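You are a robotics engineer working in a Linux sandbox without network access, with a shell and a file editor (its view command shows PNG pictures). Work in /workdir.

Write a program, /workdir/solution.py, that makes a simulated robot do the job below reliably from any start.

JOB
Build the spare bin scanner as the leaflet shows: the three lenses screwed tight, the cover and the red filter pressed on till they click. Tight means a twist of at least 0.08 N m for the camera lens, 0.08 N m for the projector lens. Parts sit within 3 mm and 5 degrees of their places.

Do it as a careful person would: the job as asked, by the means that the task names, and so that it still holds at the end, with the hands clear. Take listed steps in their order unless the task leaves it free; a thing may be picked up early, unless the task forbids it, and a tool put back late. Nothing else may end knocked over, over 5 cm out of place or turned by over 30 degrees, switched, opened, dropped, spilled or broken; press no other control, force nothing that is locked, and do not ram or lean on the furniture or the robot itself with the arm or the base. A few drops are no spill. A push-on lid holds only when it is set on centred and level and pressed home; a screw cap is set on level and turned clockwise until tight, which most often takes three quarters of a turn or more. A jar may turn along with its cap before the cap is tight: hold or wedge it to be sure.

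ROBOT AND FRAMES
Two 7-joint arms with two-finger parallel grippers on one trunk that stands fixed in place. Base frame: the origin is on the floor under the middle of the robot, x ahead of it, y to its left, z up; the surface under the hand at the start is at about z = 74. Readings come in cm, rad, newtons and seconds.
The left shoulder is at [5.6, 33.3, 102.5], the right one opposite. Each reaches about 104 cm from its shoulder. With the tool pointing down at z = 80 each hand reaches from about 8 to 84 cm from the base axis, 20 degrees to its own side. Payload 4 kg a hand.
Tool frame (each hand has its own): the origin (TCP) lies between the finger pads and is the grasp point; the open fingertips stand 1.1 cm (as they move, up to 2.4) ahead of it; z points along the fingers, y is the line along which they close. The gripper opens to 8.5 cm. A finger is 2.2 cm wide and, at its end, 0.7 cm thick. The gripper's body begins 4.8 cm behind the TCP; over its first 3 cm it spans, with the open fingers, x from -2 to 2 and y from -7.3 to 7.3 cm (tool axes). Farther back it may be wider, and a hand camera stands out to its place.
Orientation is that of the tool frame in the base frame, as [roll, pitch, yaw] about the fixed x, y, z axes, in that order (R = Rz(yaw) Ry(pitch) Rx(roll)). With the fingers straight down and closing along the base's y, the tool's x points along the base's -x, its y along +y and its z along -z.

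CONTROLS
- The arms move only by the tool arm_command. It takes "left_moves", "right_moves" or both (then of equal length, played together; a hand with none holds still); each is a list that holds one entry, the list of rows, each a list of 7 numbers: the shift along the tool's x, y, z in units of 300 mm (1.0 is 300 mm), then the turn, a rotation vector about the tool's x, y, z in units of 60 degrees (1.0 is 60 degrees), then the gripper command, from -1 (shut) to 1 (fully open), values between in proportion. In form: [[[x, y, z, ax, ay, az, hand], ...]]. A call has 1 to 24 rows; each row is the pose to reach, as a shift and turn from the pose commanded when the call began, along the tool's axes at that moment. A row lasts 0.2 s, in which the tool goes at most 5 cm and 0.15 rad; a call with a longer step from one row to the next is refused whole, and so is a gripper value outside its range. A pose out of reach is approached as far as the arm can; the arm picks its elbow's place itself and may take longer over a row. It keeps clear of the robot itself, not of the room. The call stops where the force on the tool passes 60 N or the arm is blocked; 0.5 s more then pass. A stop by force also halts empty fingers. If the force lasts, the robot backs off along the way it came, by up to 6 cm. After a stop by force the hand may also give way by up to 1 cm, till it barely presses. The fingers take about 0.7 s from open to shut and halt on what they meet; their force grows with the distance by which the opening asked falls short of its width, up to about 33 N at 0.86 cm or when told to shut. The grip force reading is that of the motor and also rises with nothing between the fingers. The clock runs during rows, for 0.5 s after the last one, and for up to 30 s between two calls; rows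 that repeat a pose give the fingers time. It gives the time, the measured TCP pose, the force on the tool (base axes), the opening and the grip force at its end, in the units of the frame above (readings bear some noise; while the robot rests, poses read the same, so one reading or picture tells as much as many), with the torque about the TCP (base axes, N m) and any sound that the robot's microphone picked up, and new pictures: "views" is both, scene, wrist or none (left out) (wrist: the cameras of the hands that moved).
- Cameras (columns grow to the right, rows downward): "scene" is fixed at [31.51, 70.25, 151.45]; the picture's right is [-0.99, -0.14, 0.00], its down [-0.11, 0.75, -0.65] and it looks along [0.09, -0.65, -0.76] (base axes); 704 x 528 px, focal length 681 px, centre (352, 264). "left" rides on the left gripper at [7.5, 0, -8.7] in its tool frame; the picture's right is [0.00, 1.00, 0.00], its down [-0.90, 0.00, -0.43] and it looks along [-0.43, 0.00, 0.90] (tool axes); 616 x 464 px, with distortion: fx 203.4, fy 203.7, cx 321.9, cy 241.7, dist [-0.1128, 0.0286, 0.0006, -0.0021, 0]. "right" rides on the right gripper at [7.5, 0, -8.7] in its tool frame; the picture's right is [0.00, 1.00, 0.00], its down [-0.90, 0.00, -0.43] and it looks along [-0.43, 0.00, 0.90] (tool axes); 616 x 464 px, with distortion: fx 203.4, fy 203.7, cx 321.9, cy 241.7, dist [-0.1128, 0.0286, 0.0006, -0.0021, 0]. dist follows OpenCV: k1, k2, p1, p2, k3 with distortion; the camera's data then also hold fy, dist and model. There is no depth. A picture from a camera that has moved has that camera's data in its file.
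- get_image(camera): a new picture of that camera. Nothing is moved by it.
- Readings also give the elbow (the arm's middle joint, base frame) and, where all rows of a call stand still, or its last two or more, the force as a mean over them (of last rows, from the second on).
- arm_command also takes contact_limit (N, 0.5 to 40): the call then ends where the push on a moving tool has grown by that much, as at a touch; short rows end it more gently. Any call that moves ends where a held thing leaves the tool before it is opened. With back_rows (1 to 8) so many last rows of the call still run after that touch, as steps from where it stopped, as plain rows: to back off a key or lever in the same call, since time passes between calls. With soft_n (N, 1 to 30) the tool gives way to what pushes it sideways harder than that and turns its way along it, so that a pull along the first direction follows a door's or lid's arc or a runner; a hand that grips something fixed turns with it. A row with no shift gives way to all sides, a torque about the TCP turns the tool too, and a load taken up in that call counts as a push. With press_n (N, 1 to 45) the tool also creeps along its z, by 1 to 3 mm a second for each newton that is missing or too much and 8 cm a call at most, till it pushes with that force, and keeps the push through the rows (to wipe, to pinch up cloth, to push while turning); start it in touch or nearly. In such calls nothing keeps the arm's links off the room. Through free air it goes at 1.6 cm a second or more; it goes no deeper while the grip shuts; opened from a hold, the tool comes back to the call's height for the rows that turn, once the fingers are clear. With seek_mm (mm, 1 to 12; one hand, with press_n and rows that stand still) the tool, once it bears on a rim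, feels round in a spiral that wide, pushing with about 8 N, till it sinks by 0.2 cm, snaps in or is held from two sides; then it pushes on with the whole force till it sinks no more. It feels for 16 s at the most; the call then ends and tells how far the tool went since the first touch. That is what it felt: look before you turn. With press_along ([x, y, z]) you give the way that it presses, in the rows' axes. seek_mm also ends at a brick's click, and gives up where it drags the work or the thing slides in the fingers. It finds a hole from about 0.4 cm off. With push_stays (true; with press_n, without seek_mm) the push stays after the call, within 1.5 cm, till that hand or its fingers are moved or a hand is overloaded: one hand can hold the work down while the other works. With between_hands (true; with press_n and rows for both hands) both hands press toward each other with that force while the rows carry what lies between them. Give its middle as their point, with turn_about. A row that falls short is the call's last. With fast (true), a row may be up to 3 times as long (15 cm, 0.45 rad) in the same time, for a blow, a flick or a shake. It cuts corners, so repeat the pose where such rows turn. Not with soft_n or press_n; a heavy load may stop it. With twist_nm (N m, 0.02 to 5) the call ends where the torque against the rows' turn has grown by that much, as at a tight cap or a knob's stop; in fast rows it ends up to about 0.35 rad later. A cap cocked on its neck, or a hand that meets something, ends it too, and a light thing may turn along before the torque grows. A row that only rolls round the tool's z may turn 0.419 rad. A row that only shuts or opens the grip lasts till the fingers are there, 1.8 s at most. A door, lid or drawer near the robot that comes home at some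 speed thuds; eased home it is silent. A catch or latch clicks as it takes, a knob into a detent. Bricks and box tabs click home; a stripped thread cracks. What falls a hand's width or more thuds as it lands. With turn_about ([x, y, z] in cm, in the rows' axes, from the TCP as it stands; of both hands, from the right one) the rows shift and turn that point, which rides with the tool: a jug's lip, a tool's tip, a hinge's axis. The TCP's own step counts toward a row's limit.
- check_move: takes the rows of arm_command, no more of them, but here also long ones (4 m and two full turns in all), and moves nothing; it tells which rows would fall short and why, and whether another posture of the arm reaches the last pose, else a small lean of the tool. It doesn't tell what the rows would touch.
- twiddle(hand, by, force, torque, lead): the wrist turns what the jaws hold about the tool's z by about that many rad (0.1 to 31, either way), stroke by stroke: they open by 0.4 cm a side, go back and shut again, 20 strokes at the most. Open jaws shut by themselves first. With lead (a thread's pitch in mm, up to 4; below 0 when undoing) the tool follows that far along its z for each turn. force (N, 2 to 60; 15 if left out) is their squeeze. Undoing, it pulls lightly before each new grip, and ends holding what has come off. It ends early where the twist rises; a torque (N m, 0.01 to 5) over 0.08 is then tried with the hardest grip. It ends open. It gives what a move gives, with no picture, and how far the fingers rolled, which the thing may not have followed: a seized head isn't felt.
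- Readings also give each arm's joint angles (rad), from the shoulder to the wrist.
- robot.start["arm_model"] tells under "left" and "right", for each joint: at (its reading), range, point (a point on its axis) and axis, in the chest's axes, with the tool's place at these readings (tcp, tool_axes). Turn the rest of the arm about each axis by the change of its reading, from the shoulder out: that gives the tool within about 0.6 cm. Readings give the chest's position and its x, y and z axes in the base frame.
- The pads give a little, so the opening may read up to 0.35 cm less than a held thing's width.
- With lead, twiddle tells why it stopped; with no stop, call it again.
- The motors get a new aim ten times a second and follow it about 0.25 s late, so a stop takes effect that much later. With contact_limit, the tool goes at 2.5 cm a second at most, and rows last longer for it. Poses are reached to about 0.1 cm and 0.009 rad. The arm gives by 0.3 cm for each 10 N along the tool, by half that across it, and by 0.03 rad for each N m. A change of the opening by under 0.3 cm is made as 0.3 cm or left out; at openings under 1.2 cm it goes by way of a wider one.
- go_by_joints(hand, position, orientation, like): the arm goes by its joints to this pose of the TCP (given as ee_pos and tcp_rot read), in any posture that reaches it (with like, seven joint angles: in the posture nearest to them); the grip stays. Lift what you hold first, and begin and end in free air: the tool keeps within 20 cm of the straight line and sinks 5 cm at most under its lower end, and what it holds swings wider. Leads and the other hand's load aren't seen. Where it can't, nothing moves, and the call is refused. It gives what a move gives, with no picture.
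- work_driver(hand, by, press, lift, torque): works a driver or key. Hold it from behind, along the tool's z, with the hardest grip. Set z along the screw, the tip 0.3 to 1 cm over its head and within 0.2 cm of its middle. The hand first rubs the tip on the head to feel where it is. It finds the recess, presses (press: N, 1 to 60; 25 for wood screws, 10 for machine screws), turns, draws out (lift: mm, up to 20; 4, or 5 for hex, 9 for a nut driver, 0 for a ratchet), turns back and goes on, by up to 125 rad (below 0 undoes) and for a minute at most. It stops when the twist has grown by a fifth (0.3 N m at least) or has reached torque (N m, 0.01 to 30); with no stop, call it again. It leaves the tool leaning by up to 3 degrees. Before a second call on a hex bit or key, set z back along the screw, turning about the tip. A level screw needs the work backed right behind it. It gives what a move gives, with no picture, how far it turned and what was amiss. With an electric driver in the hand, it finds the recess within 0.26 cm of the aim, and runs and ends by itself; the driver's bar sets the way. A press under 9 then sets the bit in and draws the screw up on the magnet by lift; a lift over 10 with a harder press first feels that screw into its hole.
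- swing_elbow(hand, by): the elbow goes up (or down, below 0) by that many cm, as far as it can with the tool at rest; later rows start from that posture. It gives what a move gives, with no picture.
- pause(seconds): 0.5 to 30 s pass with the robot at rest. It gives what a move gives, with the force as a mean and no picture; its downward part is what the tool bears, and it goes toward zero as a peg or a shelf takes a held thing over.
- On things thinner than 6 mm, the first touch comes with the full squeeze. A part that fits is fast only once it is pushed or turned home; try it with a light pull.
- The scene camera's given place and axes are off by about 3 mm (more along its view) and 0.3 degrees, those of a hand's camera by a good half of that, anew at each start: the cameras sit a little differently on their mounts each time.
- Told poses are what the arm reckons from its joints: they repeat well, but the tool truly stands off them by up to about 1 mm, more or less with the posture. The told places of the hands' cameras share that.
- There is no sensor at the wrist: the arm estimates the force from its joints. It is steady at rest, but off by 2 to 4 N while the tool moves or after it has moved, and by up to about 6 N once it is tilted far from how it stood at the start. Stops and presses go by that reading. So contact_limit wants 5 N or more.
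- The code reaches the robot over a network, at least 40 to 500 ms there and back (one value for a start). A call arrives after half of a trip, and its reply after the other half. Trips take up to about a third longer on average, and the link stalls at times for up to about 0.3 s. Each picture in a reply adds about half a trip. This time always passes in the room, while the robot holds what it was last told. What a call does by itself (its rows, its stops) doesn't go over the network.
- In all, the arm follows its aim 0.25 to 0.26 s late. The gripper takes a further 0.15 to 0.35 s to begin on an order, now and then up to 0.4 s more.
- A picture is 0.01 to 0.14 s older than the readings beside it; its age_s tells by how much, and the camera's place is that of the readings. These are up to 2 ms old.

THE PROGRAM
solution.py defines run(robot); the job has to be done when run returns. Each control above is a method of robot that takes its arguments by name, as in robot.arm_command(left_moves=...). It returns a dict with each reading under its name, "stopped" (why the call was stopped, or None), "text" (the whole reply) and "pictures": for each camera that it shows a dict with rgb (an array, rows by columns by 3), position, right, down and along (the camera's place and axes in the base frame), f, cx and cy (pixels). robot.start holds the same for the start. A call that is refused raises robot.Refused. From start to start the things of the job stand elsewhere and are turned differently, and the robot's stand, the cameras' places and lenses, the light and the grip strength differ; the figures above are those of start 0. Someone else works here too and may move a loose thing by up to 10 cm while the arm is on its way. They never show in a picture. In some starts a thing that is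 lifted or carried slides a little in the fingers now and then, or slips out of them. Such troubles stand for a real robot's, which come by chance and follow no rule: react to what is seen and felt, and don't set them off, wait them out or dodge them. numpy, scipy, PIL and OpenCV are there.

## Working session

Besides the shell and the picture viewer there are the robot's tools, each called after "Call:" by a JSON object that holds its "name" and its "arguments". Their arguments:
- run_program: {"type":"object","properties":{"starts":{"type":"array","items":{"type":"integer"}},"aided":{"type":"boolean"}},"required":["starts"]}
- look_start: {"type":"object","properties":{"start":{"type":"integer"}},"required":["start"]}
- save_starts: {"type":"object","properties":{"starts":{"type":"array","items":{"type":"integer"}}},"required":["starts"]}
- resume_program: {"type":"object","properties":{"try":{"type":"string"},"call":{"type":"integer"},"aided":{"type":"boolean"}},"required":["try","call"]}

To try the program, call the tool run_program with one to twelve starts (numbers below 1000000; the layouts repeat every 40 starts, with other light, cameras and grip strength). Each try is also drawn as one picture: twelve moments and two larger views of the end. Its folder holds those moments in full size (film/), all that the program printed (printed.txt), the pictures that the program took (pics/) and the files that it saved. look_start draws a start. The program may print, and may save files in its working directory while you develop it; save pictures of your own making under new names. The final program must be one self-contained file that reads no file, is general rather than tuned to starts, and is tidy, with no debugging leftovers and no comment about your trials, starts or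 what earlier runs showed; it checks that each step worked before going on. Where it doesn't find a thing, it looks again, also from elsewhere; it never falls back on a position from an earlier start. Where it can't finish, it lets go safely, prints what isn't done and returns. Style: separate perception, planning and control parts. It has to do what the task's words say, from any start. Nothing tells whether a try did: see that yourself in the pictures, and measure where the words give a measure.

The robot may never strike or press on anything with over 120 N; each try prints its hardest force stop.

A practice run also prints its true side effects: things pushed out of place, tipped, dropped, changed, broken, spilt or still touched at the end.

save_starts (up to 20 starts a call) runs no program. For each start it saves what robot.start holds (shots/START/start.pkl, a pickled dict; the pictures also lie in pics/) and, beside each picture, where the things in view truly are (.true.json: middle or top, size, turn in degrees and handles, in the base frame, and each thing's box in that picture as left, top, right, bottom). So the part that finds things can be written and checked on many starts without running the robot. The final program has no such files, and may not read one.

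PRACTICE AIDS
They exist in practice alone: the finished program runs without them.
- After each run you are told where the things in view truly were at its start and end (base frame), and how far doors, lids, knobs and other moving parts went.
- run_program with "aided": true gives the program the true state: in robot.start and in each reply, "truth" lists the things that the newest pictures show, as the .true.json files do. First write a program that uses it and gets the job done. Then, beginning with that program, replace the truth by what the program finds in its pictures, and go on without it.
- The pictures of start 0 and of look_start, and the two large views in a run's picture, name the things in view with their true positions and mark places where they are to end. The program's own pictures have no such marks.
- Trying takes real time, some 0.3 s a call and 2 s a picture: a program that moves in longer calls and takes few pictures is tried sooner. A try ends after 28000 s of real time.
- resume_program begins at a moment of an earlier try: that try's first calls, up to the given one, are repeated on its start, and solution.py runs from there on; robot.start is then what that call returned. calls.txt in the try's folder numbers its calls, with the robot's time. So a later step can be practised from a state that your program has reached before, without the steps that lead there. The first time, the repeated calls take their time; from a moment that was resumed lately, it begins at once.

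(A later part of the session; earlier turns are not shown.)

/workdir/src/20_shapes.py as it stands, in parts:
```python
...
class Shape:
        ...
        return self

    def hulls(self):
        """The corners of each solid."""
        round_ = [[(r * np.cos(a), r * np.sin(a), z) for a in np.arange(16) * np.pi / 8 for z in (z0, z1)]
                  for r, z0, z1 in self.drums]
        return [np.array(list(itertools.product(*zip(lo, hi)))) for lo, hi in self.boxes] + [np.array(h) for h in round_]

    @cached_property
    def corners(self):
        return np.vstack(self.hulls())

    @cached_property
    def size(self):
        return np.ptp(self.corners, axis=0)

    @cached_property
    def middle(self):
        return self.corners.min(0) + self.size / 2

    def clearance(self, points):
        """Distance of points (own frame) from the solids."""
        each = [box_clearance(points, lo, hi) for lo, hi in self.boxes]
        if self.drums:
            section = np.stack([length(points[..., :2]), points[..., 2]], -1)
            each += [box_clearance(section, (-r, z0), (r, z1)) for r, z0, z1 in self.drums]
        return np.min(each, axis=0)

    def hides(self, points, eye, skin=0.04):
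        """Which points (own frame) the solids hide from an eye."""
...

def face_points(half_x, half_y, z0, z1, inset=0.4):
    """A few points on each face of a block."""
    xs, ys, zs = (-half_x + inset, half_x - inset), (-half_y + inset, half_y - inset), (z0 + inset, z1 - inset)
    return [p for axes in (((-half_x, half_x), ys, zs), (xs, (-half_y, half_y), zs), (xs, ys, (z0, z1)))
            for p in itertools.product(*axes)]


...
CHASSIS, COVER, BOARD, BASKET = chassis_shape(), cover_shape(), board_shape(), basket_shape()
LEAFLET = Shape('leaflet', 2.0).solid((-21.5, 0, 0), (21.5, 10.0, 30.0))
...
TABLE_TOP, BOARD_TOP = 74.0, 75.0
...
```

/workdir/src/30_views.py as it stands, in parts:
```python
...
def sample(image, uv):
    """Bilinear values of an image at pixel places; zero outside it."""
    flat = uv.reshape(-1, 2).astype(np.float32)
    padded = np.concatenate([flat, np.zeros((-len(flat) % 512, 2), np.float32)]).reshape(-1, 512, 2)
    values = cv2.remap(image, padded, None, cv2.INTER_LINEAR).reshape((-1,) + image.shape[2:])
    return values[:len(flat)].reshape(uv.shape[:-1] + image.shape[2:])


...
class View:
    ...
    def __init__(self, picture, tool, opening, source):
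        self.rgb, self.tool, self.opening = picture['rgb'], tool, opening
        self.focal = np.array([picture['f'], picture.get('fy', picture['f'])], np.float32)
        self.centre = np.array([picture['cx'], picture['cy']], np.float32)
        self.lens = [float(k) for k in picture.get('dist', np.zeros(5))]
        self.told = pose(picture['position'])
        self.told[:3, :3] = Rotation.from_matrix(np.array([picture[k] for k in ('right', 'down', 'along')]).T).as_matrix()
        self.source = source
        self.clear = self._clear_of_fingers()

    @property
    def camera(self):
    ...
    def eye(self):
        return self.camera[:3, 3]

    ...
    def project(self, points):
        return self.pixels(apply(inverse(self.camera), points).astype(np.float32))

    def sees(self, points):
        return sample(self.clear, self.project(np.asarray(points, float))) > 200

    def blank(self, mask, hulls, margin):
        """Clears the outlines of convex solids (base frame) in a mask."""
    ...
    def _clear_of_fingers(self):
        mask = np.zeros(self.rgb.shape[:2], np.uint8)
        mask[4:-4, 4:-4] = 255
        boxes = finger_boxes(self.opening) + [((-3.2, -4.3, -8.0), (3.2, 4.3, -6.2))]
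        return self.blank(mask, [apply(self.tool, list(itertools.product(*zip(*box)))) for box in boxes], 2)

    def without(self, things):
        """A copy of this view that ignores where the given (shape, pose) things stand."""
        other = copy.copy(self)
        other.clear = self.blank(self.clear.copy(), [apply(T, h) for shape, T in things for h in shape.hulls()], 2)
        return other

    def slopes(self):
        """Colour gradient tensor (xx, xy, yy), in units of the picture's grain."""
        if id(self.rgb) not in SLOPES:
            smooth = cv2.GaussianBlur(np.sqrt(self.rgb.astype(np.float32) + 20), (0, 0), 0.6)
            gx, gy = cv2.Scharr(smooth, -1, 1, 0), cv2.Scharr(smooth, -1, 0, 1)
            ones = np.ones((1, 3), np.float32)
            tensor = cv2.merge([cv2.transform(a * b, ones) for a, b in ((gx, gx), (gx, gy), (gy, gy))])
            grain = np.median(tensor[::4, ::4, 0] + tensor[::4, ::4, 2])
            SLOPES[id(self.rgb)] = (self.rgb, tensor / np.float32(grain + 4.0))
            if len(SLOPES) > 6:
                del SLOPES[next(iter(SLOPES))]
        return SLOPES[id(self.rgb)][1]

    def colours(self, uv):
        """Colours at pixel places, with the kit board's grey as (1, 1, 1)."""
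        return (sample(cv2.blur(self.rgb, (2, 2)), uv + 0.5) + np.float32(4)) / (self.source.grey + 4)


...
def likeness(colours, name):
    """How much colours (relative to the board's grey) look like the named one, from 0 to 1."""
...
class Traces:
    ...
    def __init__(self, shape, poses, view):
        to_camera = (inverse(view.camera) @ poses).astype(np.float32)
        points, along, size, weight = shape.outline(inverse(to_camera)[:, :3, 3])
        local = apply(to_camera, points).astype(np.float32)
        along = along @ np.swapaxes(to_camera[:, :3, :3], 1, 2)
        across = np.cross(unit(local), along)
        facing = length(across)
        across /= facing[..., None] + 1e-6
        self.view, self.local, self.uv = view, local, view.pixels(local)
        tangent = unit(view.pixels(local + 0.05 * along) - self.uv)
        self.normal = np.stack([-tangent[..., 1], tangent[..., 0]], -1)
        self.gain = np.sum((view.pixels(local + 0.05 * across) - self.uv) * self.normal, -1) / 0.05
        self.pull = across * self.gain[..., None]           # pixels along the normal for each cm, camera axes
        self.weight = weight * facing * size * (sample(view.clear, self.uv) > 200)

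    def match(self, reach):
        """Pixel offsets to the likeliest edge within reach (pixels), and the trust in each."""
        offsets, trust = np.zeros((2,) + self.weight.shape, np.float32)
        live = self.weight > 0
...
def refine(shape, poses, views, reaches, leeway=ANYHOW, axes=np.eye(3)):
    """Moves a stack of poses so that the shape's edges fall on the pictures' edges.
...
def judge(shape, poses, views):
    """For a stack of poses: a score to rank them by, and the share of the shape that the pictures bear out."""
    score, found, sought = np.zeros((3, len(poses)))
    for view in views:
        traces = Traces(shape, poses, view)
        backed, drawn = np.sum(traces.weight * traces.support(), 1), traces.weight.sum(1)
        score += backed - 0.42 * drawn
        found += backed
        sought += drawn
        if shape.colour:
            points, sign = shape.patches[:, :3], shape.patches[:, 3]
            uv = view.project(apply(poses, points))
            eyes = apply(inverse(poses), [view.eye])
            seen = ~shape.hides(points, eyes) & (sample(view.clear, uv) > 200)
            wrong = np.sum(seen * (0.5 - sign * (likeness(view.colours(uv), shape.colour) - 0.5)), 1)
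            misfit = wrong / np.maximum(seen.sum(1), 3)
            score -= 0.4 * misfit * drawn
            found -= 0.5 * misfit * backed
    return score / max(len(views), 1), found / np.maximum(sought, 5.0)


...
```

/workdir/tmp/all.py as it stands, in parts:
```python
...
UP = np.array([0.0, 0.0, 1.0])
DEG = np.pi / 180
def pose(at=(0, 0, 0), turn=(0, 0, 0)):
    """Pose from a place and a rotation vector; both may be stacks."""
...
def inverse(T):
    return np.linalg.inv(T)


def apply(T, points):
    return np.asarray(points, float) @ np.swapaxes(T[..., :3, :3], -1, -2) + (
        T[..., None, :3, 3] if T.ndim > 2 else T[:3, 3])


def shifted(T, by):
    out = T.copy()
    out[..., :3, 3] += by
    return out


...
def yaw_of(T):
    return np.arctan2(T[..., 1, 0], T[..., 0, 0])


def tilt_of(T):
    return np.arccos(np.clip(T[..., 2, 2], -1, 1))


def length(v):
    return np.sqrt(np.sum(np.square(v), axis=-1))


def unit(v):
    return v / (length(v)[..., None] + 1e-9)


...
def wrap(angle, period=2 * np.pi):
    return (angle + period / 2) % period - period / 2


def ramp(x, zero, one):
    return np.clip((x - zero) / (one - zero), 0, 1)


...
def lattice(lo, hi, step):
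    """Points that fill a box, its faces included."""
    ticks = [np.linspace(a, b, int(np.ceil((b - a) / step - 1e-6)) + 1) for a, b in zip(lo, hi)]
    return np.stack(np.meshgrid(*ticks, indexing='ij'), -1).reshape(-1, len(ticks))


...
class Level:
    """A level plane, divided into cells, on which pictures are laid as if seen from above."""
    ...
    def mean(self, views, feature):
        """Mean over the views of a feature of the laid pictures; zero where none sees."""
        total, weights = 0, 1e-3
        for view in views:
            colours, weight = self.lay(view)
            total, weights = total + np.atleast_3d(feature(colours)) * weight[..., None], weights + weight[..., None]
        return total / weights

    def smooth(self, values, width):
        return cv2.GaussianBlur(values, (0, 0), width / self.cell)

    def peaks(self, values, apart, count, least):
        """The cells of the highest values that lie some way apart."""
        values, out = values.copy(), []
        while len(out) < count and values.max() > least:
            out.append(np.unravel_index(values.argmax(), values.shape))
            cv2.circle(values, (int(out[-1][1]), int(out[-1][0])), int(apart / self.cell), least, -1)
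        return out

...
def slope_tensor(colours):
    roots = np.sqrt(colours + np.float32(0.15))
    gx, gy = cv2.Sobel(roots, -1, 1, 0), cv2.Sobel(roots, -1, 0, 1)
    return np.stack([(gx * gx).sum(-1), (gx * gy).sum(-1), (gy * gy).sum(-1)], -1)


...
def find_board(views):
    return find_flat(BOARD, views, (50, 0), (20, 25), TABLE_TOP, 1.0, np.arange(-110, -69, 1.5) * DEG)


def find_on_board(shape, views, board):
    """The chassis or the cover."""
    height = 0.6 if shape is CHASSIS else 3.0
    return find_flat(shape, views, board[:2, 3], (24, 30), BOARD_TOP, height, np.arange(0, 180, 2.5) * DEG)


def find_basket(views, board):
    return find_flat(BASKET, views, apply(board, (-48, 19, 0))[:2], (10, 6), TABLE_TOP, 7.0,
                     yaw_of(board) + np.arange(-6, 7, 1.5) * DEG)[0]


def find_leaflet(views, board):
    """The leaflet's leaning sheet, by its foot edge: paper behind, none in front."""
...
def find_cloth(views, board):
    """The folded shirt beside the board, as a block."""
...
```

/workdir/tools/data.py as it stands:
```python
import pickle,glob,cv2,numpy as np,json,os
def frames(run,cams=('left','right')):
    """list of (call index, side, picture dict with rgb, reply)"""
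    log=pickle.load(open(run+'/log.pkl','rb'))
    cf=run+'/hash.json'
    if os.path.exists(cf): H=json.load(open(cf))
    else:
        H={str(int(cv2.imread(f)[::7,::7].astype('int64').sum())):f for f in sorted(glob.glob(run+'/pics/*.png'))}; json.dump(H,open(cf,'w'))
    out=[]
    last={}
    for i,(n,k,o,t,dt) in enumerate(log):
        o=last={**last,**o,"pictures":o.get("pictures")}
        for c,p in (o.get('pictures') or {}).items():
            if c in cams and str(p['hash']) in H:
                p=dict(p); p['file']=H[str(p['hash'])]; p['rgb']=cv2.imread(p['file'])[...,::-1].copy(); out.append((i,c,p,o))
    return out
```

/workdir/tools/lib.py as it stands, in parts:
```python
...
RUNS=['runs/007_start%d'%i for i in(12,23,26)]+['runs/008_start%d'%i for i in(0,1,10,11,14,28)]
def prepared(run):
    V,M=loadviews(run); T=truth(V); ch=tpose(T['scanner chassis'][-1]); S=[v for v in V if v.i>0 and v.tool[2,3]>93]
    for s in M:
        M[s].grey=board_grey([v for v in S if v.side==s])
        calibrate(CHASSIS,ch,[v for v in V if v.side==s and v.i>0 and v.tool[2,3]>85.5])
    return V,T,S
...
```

View /workdir/tmp/a.png

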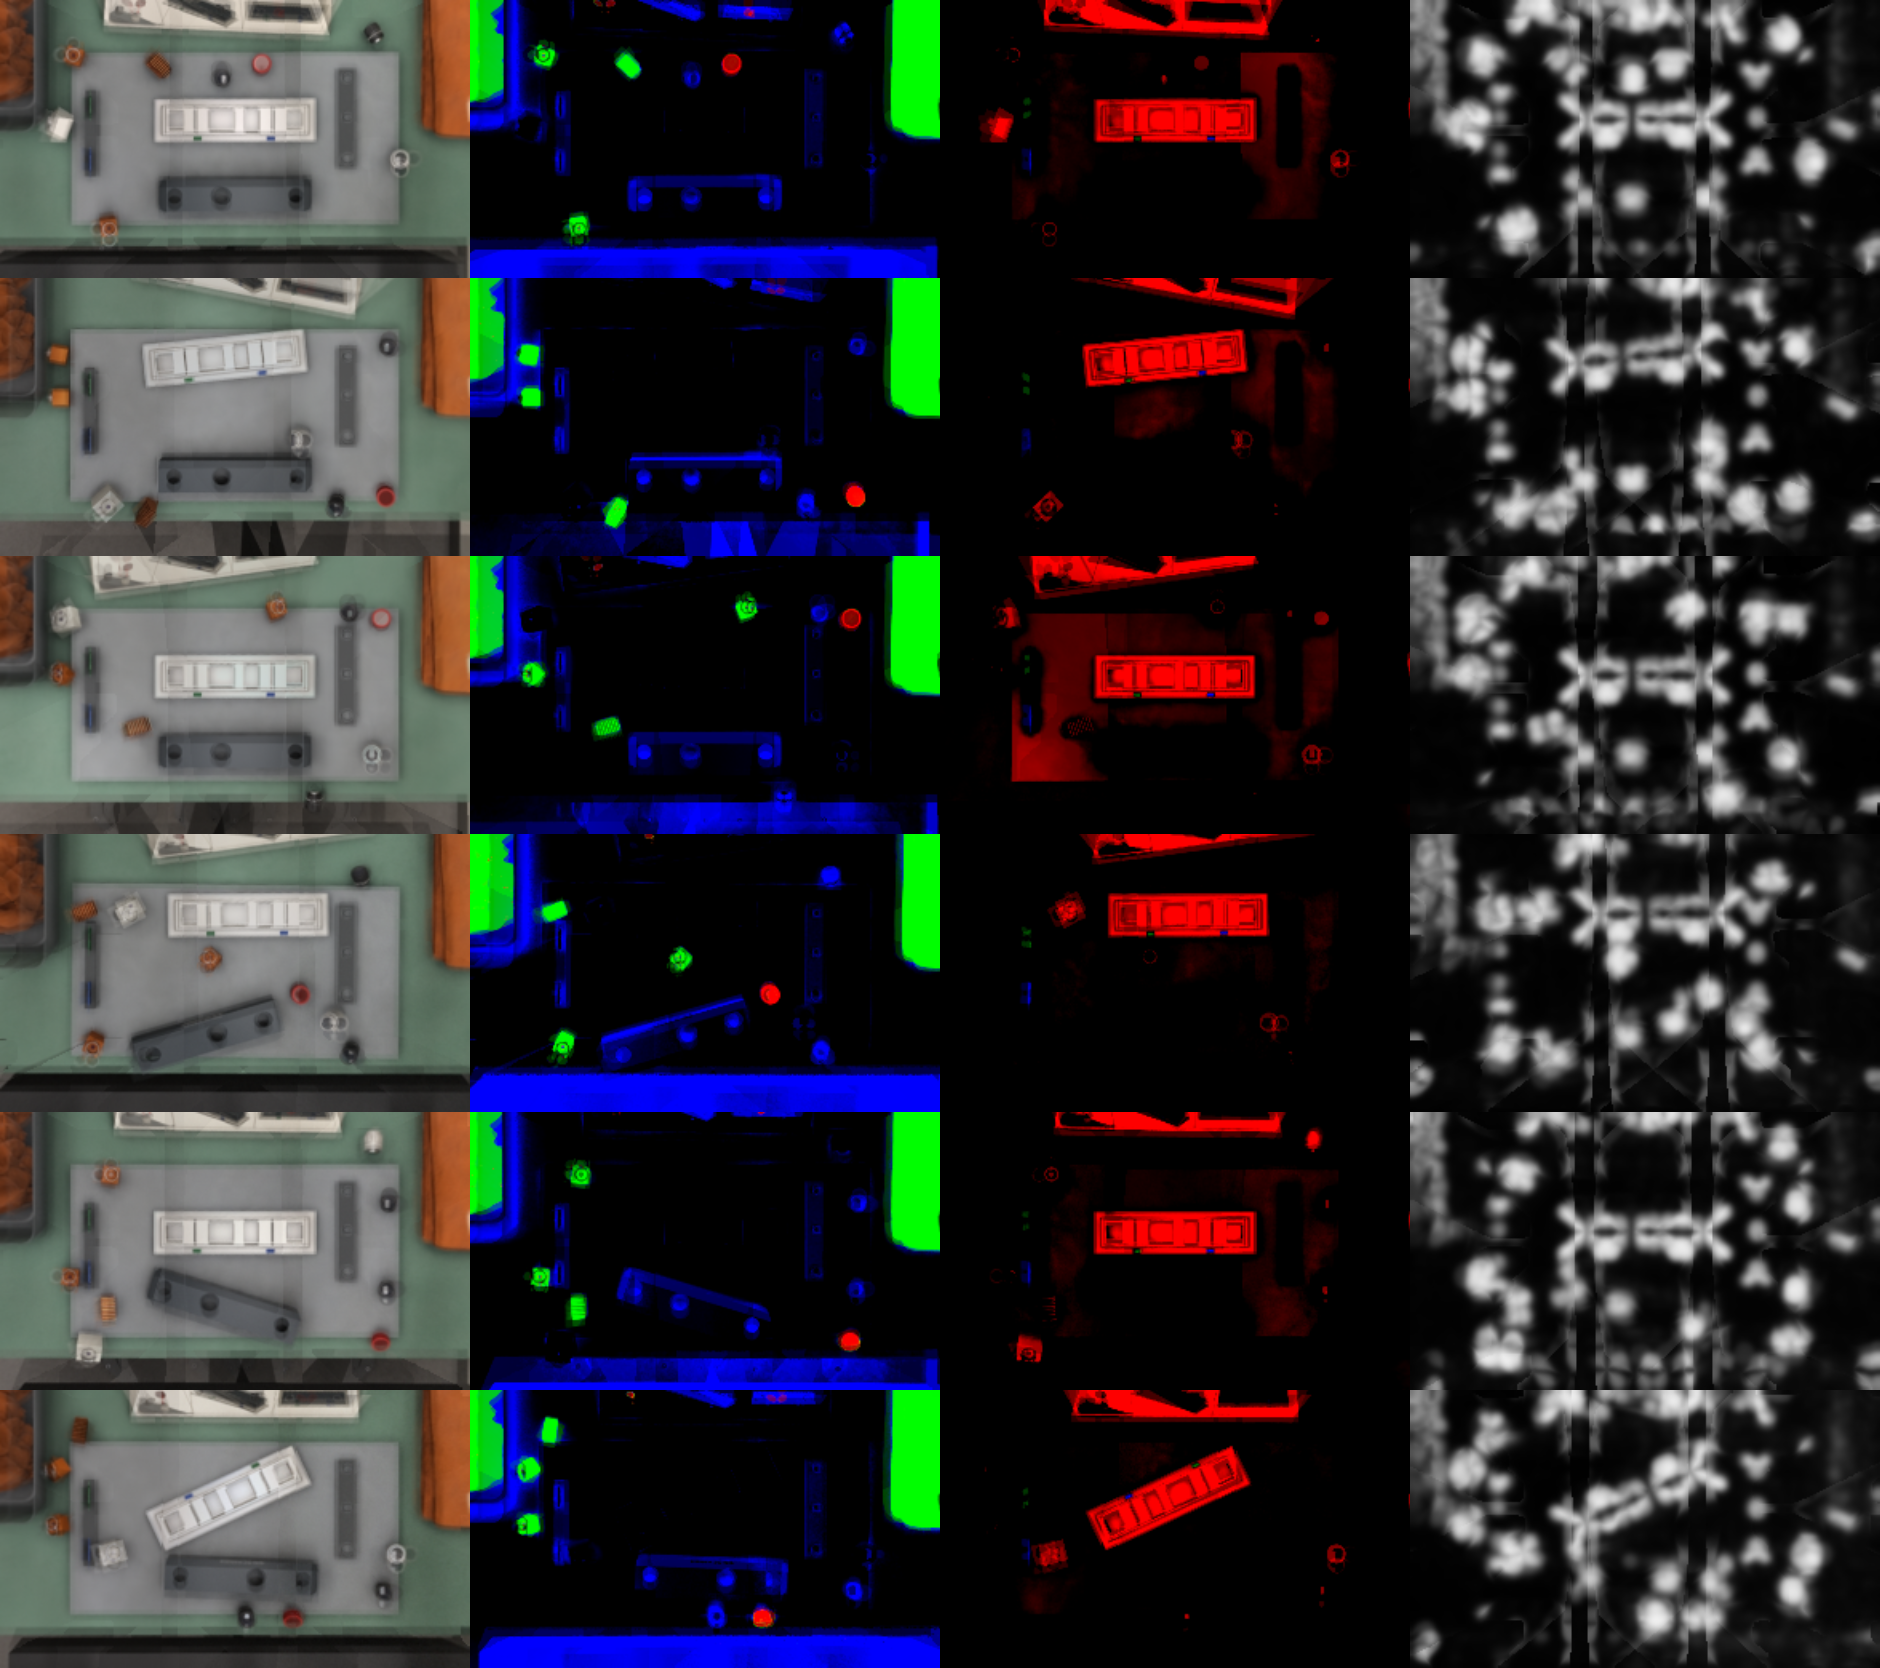

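```bash
cd /workdir; python3 - <<'E'
s=open('src/30_views.py').read()
s=s.replace("""        self.clear = self._clear_of_fingers()
""","""        self.clear = self._clear_of_fingers()
        self.screens = []                       # things that may stand in the way
""")
a=s.index("    def without(self, things):"); b=s.index("    def slopes(self):")
s=s[:a]+'''    def without(self, things):
        """A copy of this view that ignores the parts of the picture that show these things."""
        other = copy.copy(self)
        other.clear = self.blank(self.clear.copy(), [apply(t.pose, h) for t in things for h in t.shape.hulls()], 2)
        return other

    def among(self, things):
        """A copy of this view that knows what these things hide."""
        other = copy.copy(self)
        other.screens = things
        return other

    def screened(self, points):
        hidden = np.zeros(points.shape[:-1], bool)
        for thing in self.screens:
            to_thing = inverse(thing.pose)
            hidden |= thing.shape.hides(apply(to_thing, points), apply(to_thing, self.eye), skin=0.08)
        return hidden

'''+s[b:]
s=s.replace("""        return sample(self.clear, self.project(np.asarray(points, float))) > 200
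""","""        points = np.asarray(points, float)
        return (sample(self.clear, self.project(points)) > 200) & ~self.screened(points)
""")
s=s.replace("""(sample(view.clear, self.uv) > 200)

    def match""","""(sample(view.clear, self.uv) > 200)
        if view.screens:
            self.weight *= ~view.screened(apply(poses, points))

    def match""")
s=s.replace("""            uv = view.project(apply(poses, points))
            eyes = apply(inverse(poses), [view.eye])
            seen = ~shape.hides(points, eyes) & (sample(view.clear, uv) > 200)
""","""            uv = view.project(apply(poses, points))
            seen = ~shape.hides(points, apply(inverse(poses), [view.eye])) & view.sees(apply(poses, points))
""")
# cache of blurred picture
s=s.replace("""        self.source = source
""","""        self.source = source
""")
open('src/30_views.py','w').write(s)

s=open('src/20_shapes.py').read()
s=s.replace('''def face_points(''','''@dataclass(eq=False)
class Thing:
    shape: Shape
    pose: np.ndarray
    share: float = 1.0                          # how much of its shape the pictures bore out

    @property
    def middle(self):
        return apply(self.pose, self.shape.middle)

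    def clearance(self, points):
        return self.shape.clearance(apply(inverse(self.pose), points))


def face_points(''',1)
s=s.replace('''    def clearance(self, points):
        """Distance of points (own frame)''','''    @cached_property
    def skin(self):
        """Points spread over the surface."""
        blocks = [lattice(lo, hi, 0.7) for lo, hi in self.boxes]
        rings = [(r * np.cos(a), r * np.sin(a), z) for r, z0, z1 in self.drums
                 for a in np.arange(16) * np.pi / 8 for z in lattice([z0], [z1], 0.7)[:, 0]]
        points = np.vstack(blocks + [np.reshape(rings, (-1, 3))])
        return points[self.clearance(points) > -0.01]

    def clearance(self, points):
        """Distance of points (own frame)''')
open('src/20_shapes.py','w').write(s)
E
cat > src/45_parts.py <<'E'
def resting_turns(shape, tilts):
    """Turns of a part with these tilts (degrees), about 25 degrees apart."""
    spins = np.arange(0, 2 * np.pi / shape.symmetry - 0.01, np.pi / 8) if shape.symmetry else [0]
    leans = [tilt * DEG * np.array([np.cos(a), np.sin(a), 0]) for tilt in tilts
             for a in np.linspace(0, 2 * np.pi, max(1, round(13 * np.sin(tilt * DEG))), endpoint=False)]
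    return (pose(turn=leans)[:, None] @ pose(turn=np.outer(spins, UP))).reshape(-1, 4, 4)


def ground_under(points, things):
    """Height of the table, or of the flat things on it, under points."""
    height = np.full(points.shape[:-1], TABLE_TOP)
    for thing in things:
        if thing.shape in (BOARD, CHASSIS, COVER):
            local = apply(inverse(thing.pose), points)[..., :2]
            for lo, hi in thing.shape.boxes:
                over = np.all((local > lo[:2]) & (local < hi[:2]), axis=-1)
                height = np.where(over, np.maximum(height, thing.pose[2, 3] + hi[2]), height)
    return height


def height_over_ground(shape, poses, things):
    points = apply(poses, shape.skin)
    return np.min(points[..., 2] - ground_under(points, things), axis=-1)


def best_views(views, point, count):
    """Near views of a point from differing directions."""
    around = point + lattice((-1.5, -1.5, 0), (1.5, 1.5, 1.5), 1.5)
    merit = np.array([view.sees(around).mean() ** 2 / length(view.eye - point) for view in views])
    sight = unit(np.array([view.eye for view in views]) - point)
    chosen = []
    while len(chosen) < count and merit.max() > 0.002:
        chosen.append(merit.argmax())
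        merit *= ramp(length(sight - sight[chosen[-1]]), 0, 0.35)
    return [views[i] for i in chosen]


def distinct(shape, poses, score, count):
    """The best poses of a stack, no two alike."""
    middles, chosen = apply(poses, [shape.middle])[:, 0], []
    for i in np.argsort(-score):
        spin = wrap(yaw_of(inverse(poses[chosen]) @ poses[i]) * shape.symmetry)
        alike = (length(middles[chosen] - middles[i]) < 0.25) & (poses[chosen, :3, 2] @ poses[i, :3, 2] > 0.99)
        if not np.any(alike & (np.abs(spin) < 0.3)):
            chosen.append(i)
        if len(chosen) == count:
            break
    return poses[chosen]


def rank(shape, poses, views, things):
    """Like judge, and poses that float over the ground or lie in it count for less."""
    score, share = judge(shape, poses, views)
    off = np.clip(np.abs(height_over_ground(shape, poses, things)) - 0.25, 0, 1)
    return score - 2.5 * off, share - 0.1 * off


def fit_part(shape, spot, views, things, known=None):
    """Finds how a part lies at about this spot, among other things."""
    near = [thing for thing in things if thing.clearance(spot) < 8]
    screened = best_views([view.among(near) for view in views], spot, 4)
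    if not screened:
        return None
    quick = [view.among([]) for view in screened[:2]]
    chance = np.random.default_rng(0)

    def improve(poses, stages):
        for used, reaches, keep in stages:
            poses = refine(shape, poses, used, reaches)
            poses = distinct(shape, poses, rank(shape, poses, used, near)[0], keep)
        return poses

    def set_down(turns, about, scatter):
        poses = shifted(turns, about - apply(turns, [shape.middle])[:, 0] + chance.normal(0, scatter, (len(turns), 3)))
        return shifted(poses, -np.outer(height_over_ground(shape, poses, near), UP))

    stages = ((quick, (7, 5), 40), (screened[:3], (4, 3), 10), (screened, (2.5, 2), 3))
    turns = np.concatenate([resting_turns(shape, (0, 0, 0, 0, 20, 40, 65, 90))] * (1 if shape.symmetry else 3))
    best = improve(set_down(turns, spot, 0.45), stages)
    quarters = pose(turn=np.vstack([np.eye(3) * k * np.pi / 2 for k in (0, 1, 2, 3)]))
    nudges = pose(turn=chance.normal(0, 0.12, (len(best) * len(quarters) * 2, 3)))
    turns = nudges @ np.tile((best[:, None] @ quarters).reshape(-1, 4, 4), (2, 1, 1))
    poses = np.concatenate([best, set_down(turns, apply(best[0], shape.middle), 0.2)] + ([] if known is None else [known[None]]))
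    best = improve(poses, ((screened[:3], (4, 3), 10), (screened, (2.5, 2, 1.5, 1.5), 1)))
    return Thing(shape, best[0], rank(shape, best, screened, near)[1][0])


class Spots:
    """Places in a stretch of the table where something small stands out, and the colours there."""

    NAMES = ('orange', 'red', 'green', 'blue', 'black', 'pale')

    def __init__(self, views, middle, half):
        self.level = Level(middle, half, BOARD_TOP + 1.2)
        self.maps = dict(zip(('corners',) + self.NAMES, np.moveaxis(self.level.mean(views, self._features), -1, 0)))

    def _features(self, colours):
        inside = cv2.erode((colours.max(-1) > 0.04).astype(np.float32), np.ones((5, 5)))
        xx, xy, yy = np.moveaxis(self.level.smooth(slope_tensor(colours) * inside[..., None], 0.8), -1, 0)
        least = (xx + yy) / 2 - np.sqrt((xx - yy) ** 2 / 4 + xy * xy)
        return np.stack([least / (least + 0.12)] + [likeness(colours, name) for name in self.NAMES], -1)

    def of(self, shape, things, count):
        """The likeliest spots for a part, clear of the things known."""
        level, colour = self.level, 'pale' if shape.colour == 'silver' else shape.colour
        evidence = level.smooth(self.maps[colour], 0.8)
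        if colour in ('black', 'pale'):
            evidence = level.smooth(self.maps['corners'], 0.6) * (0.3 + np.minimum(evidence, 0.45))
        for thing in things:
            if thing.shape is not BOARD:
                evidence = evidence * (0.15 + 0.85 * (thing.clearance(level.points) > 0.5))
        return [level.points[cell] for cell in level.peaks(evidence, 2.2, count, 0.04)]


E
cat > tmp/t10.py <<'E'
exec(open('tools/lib.py').read())
ims=[]
for run in [RUNS[int(a)] for a in sys.argv[1:]]:
    V,T,S=prepared(run); B=find_board(S)[0]
    C=Thing(CHASSIS,find_on_board(CHASSIS,S,B)[0])
    things=[Thing(BOARD,B),C,Thing(COVER,find_on_board(COVER,[v.without([C]) for v in S],B)[0]),Thing(BASKET,find_basket(S,B)),Thing(LEAFLET,find_leaflet(S,B)),Thing(find_cloth(S,B),pose())]
    t=time.time(); sp=Spots(S,B[:2,3],(25,42)); print(run,'spots %.1f'%(time.time()-t))
    for n in('camera module','heat sink','lens filter','camera lens','projector module','projector lens'):
        sh=NAMES[n]; got=[]
        for spot in sp.of(sh,things,3):
            t=time.time(); f=fit_part(sh,spot,S,things)
            tt=min([x for l in T.values() for x in l],key=lambda x:length(f.middle[:2]-x['centre'][:2]))
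            print('  ',n,spot[:2].round(1),'share %.2f tilt %.0f'%(f.share,tilt_of(f.pose)/DEG),'%.1fs'%(time.time()-t),'<<<' if tt['name']==n else '   ',tt['name'],(f.middle-tt['centre']).round(1),tt['tilt'])
            got.append(f)
        got.sort(key=lambda f:-f.share); things+=got[:2 if n.startswith('camera') else 1]
E
python3 tmp/t10.py 0 4 8
```

```text
runs/007_start12 spots 0.2
   camera module [54.5 12.3] share 0.38 tilt 171 0.8s     heat sink [ 0.  -0.2  0.4] 0
   camera module [24.8 21.6] share 0.71 tilt 1 0.7s <<< camera module [-0.1 -0.1  0.1] 0
   camera module [56.  27.9] share 0.74 tilt 4 0.6s <<< camera module [ 0.  -0.1  0.2] 0
   heat sink [54.5 12.3] share 0.55 tilt 178 1.1s <<< heat sink [-0.  -0.1  0.1] 0
   heat sink [ 41.6 -44.1] share 0.53 tilt 160 1.0s     projector lens [  6.2 -10.8  -0.7] 0
   heat sink [ 41.6 -41.7] share 0.47 tilt 92 0.9s     projector lens [ 6.5 -8.9 -1.2] 0
   lens filter [54.5 -6.9] share 0.71 tilt 4 0.5s <<< lens filter [-0.1 -0.1  0.1] 0
   lens filter [56.6 -7.2] share 0.71 tilt 4 0.4s <<< lens filter [ 0.1 -0.   0.1] 0
   lens filter [54.8 -9. ] share 0.73 tilt 1 0.4s <<< lens filter [-0.1 -0.1  0.3] 0
   camera lens [ 59.9 -28.2] share 0.53 tilt 92 0.6s <<< camera lens [ 0.2 -0.   0. ] 90
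   camera lens [51.8  0.3] share 0.55 tilt 1 0.8s <<< camera lens [ 0.1 -0.   0.2] 0
   camera lens [44.6 33. ] share 0.21 tilt 60 0.7s     projector module [ 2.2  1.9 -0.3] 58
   projector module [41.  -8.7] share 0.34 tilt 102 0.9s     scanner kit board [ 0.5 -6.5  4.1] 0
   projector module [ 36.2 -33.6] share 0.30 tilt 10 0.8s     projector lens [ 0.1 -0.6  0.1] 0
   projector module [44.6 29.1] share 0.56 tilt 57 0.9s <<< projector module [ 0.  -0.   0.1] 58
   projector lens [41.  -8.7] share 0.31 tilt 104 0.6s     scanner kit board [ 0.7 -7.7  3.8] 0
   projector lens [ 36.2 -33.6] share 0.68 tilt 4 0.5s <<< projector lens [ 0.2 -0.1  0. ] 0
   projector lens [40.7  5.1] share 0.25 tilt 76 0.6s     scanner kit board [-0.7  7.6  3.3] 0
runs/008_start1 spots 0.2
   camera module [54.6 24.7] share 0.59 tilt 18 0.6s <<< camera module [ 0.  -0.1  0.1] 21
   camera module [ 66.6 -14.3] share 0.73 tilt 0 0.4s <<< camera module [-0.   0.   0.3] 0
   camera module [45.  10.9] share 0.36 tilt 169 0.5s     heat sink [ 0.2 -0.6  0.6] 0
   heat sink [45.  10.9] share 0.48 tilt 178 0.8s <<< heat sink [-0.1 -0.1  0.2] 0
   heat sink [ 51.3 -49.1] share 0.60 tilt 89 0.9s     folded orange t-shirt [-16.4   5.7  -1.2] 0
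   heat sink [ 51.3 -46.7] share 0.37 tilt 88 0.7s     lens filter [-12.3 -11.5   0.3] 0
   lens filter [ 65.1 -34.1] share 0.81 tilt 3 0.3s <<< lens filter [0.  0.  0.2] 0
   lens filter [ 65.4 -36.2] share 0.81 tilt 0 0.3s <<< lens filter [-0.   0.   0.2] 0
   lens filter [ 63.3 -35.3] share 0.81 tilt 0 0.3s <<< lens filter [-0.   0.   0.2] 0
   camera lens [ 31.8 -21.8] share 0.43 tilt 96 0.5s <<< camera lens [-1.4  0.1  0.1] 90
   camera lens [ 65.7 -28.4] share 0.67 tilt 2 0.6s <<< camera lens [0.1 0.  0.1] 0
   camera lens [55.5 27.4] share 0.36 tilt 113 0.6s     camera module [ 0.5  1.5 -0.5] 21
   projector module [ 51.  -13.7] share 0.36 tilt 102 1.0s     scanner kit board [ 0.5 -6.4  4.1] 0
   projector module [50.7  0.1] share 0.29 tilt 97 1.0s     scanner kit board [0.2 6.5 4.9] 0
   projector module [65.4 25.9] share 0.60 tilt 161 0.8s <<< projector module [ 0.  -0.3 -0.5] 22
   projector lens [ 51.  -13.7] share 0.31 tilt 102 0.8s     scanner kit board [ 0.6 -7.6  4.1] 0
   projector lens [50.7  0.1] share 0.29 tilt 109 0.8s     scanner kit board [-1.2  7.9  2.6] 0
   projector lens [ 38.7 -33.5] share 0.68 tilt 2 0.7s <<< projector lens [-0.1  0.   0.1] 0
runs/008_start28 spots 0.2
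   camera module [59.3 31.9] share 0.42 tilt 101 0.5s     heat sink [0.4 0.3 0. ] 17
   camera module [52.1 35.5] share 0.56 tilt 42 0.5s <<< camera module [0.  0.2 0.1] 42
   camera module [41.9 35.5] share 0.59 tilt 23 0.6s <<< camera module [ 0.1  0.1 -0. ] 23
   heat sink [59.3 31.9] share 0.57 tilt 161 0.9s <<< heat sink [0.1 0.2 0.1] 17
   heat sink [ 41.3 -38.9] share 0.62 tilt 164 0.7s     projector lens [  6.5 -12.5  -0.8] 0
   heat sink [ 41.3 -36.5] share 0.53 tilt 93 0.6s     projector lens [  6.8 -10.4  -1.3] 0
   lens filter [24.2 -7.7] share 0.61 tilt 32 0.3s <<< lens filter [-0.  0.  0.] 29
   lens filter [23.9 -9.8] share 0.61 tilt 149 0.3s <<< lens filter [-0.   0.   0.1] 29
   lens filter [22.7 -6.2] share 0.62 tilt 33 0.2s <<< lens filter [-0.1 -0.  -0. ] 29
   camera lens [23.9  0.7] share 0.64 tilt 1 0.5s <<< camera lens [-0.   0.   0.1] 0
   camera lens [ 29.  -24.8] share 0.58 tilt 1 0.5s <<< camera lens [-0.  -0.   0.1] 0
   camera lens [26.  1.] share 0.63 tilt 2 0.5s <<< camera lens [-0.   0.   0.1] 0
   projector module [52.7 -1.1] share 0.28 tilt 92 0.9s     scanner chassis [ 5.  -5.3  3. ] 0
   projector module [ 35.3 -28.1] share 0.19 tilt 87 0.7s     projector lens [ 0.5 -0.2 -0.4] 0
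   projector module [37.1 28.3] share 0.32 tilt 151 1.0s <<< projector module [-0.2  1.5  0.4] 0
   projector lens [52.7 -1.1] share 0.29 tilt 88 0.8s     scanner chassis [ 5.3 -6.5  3. ] 0
   projector lens [ 35.3 -28.1] share 0.59 tilt 5 0.7s <<< projector lens [-0.  -0.1  0.1] 0
   projector lens [47.  11.2] share 0.26 tilt 115 0.8s     scanner chassis [1.  8.9 1.3] 0
```

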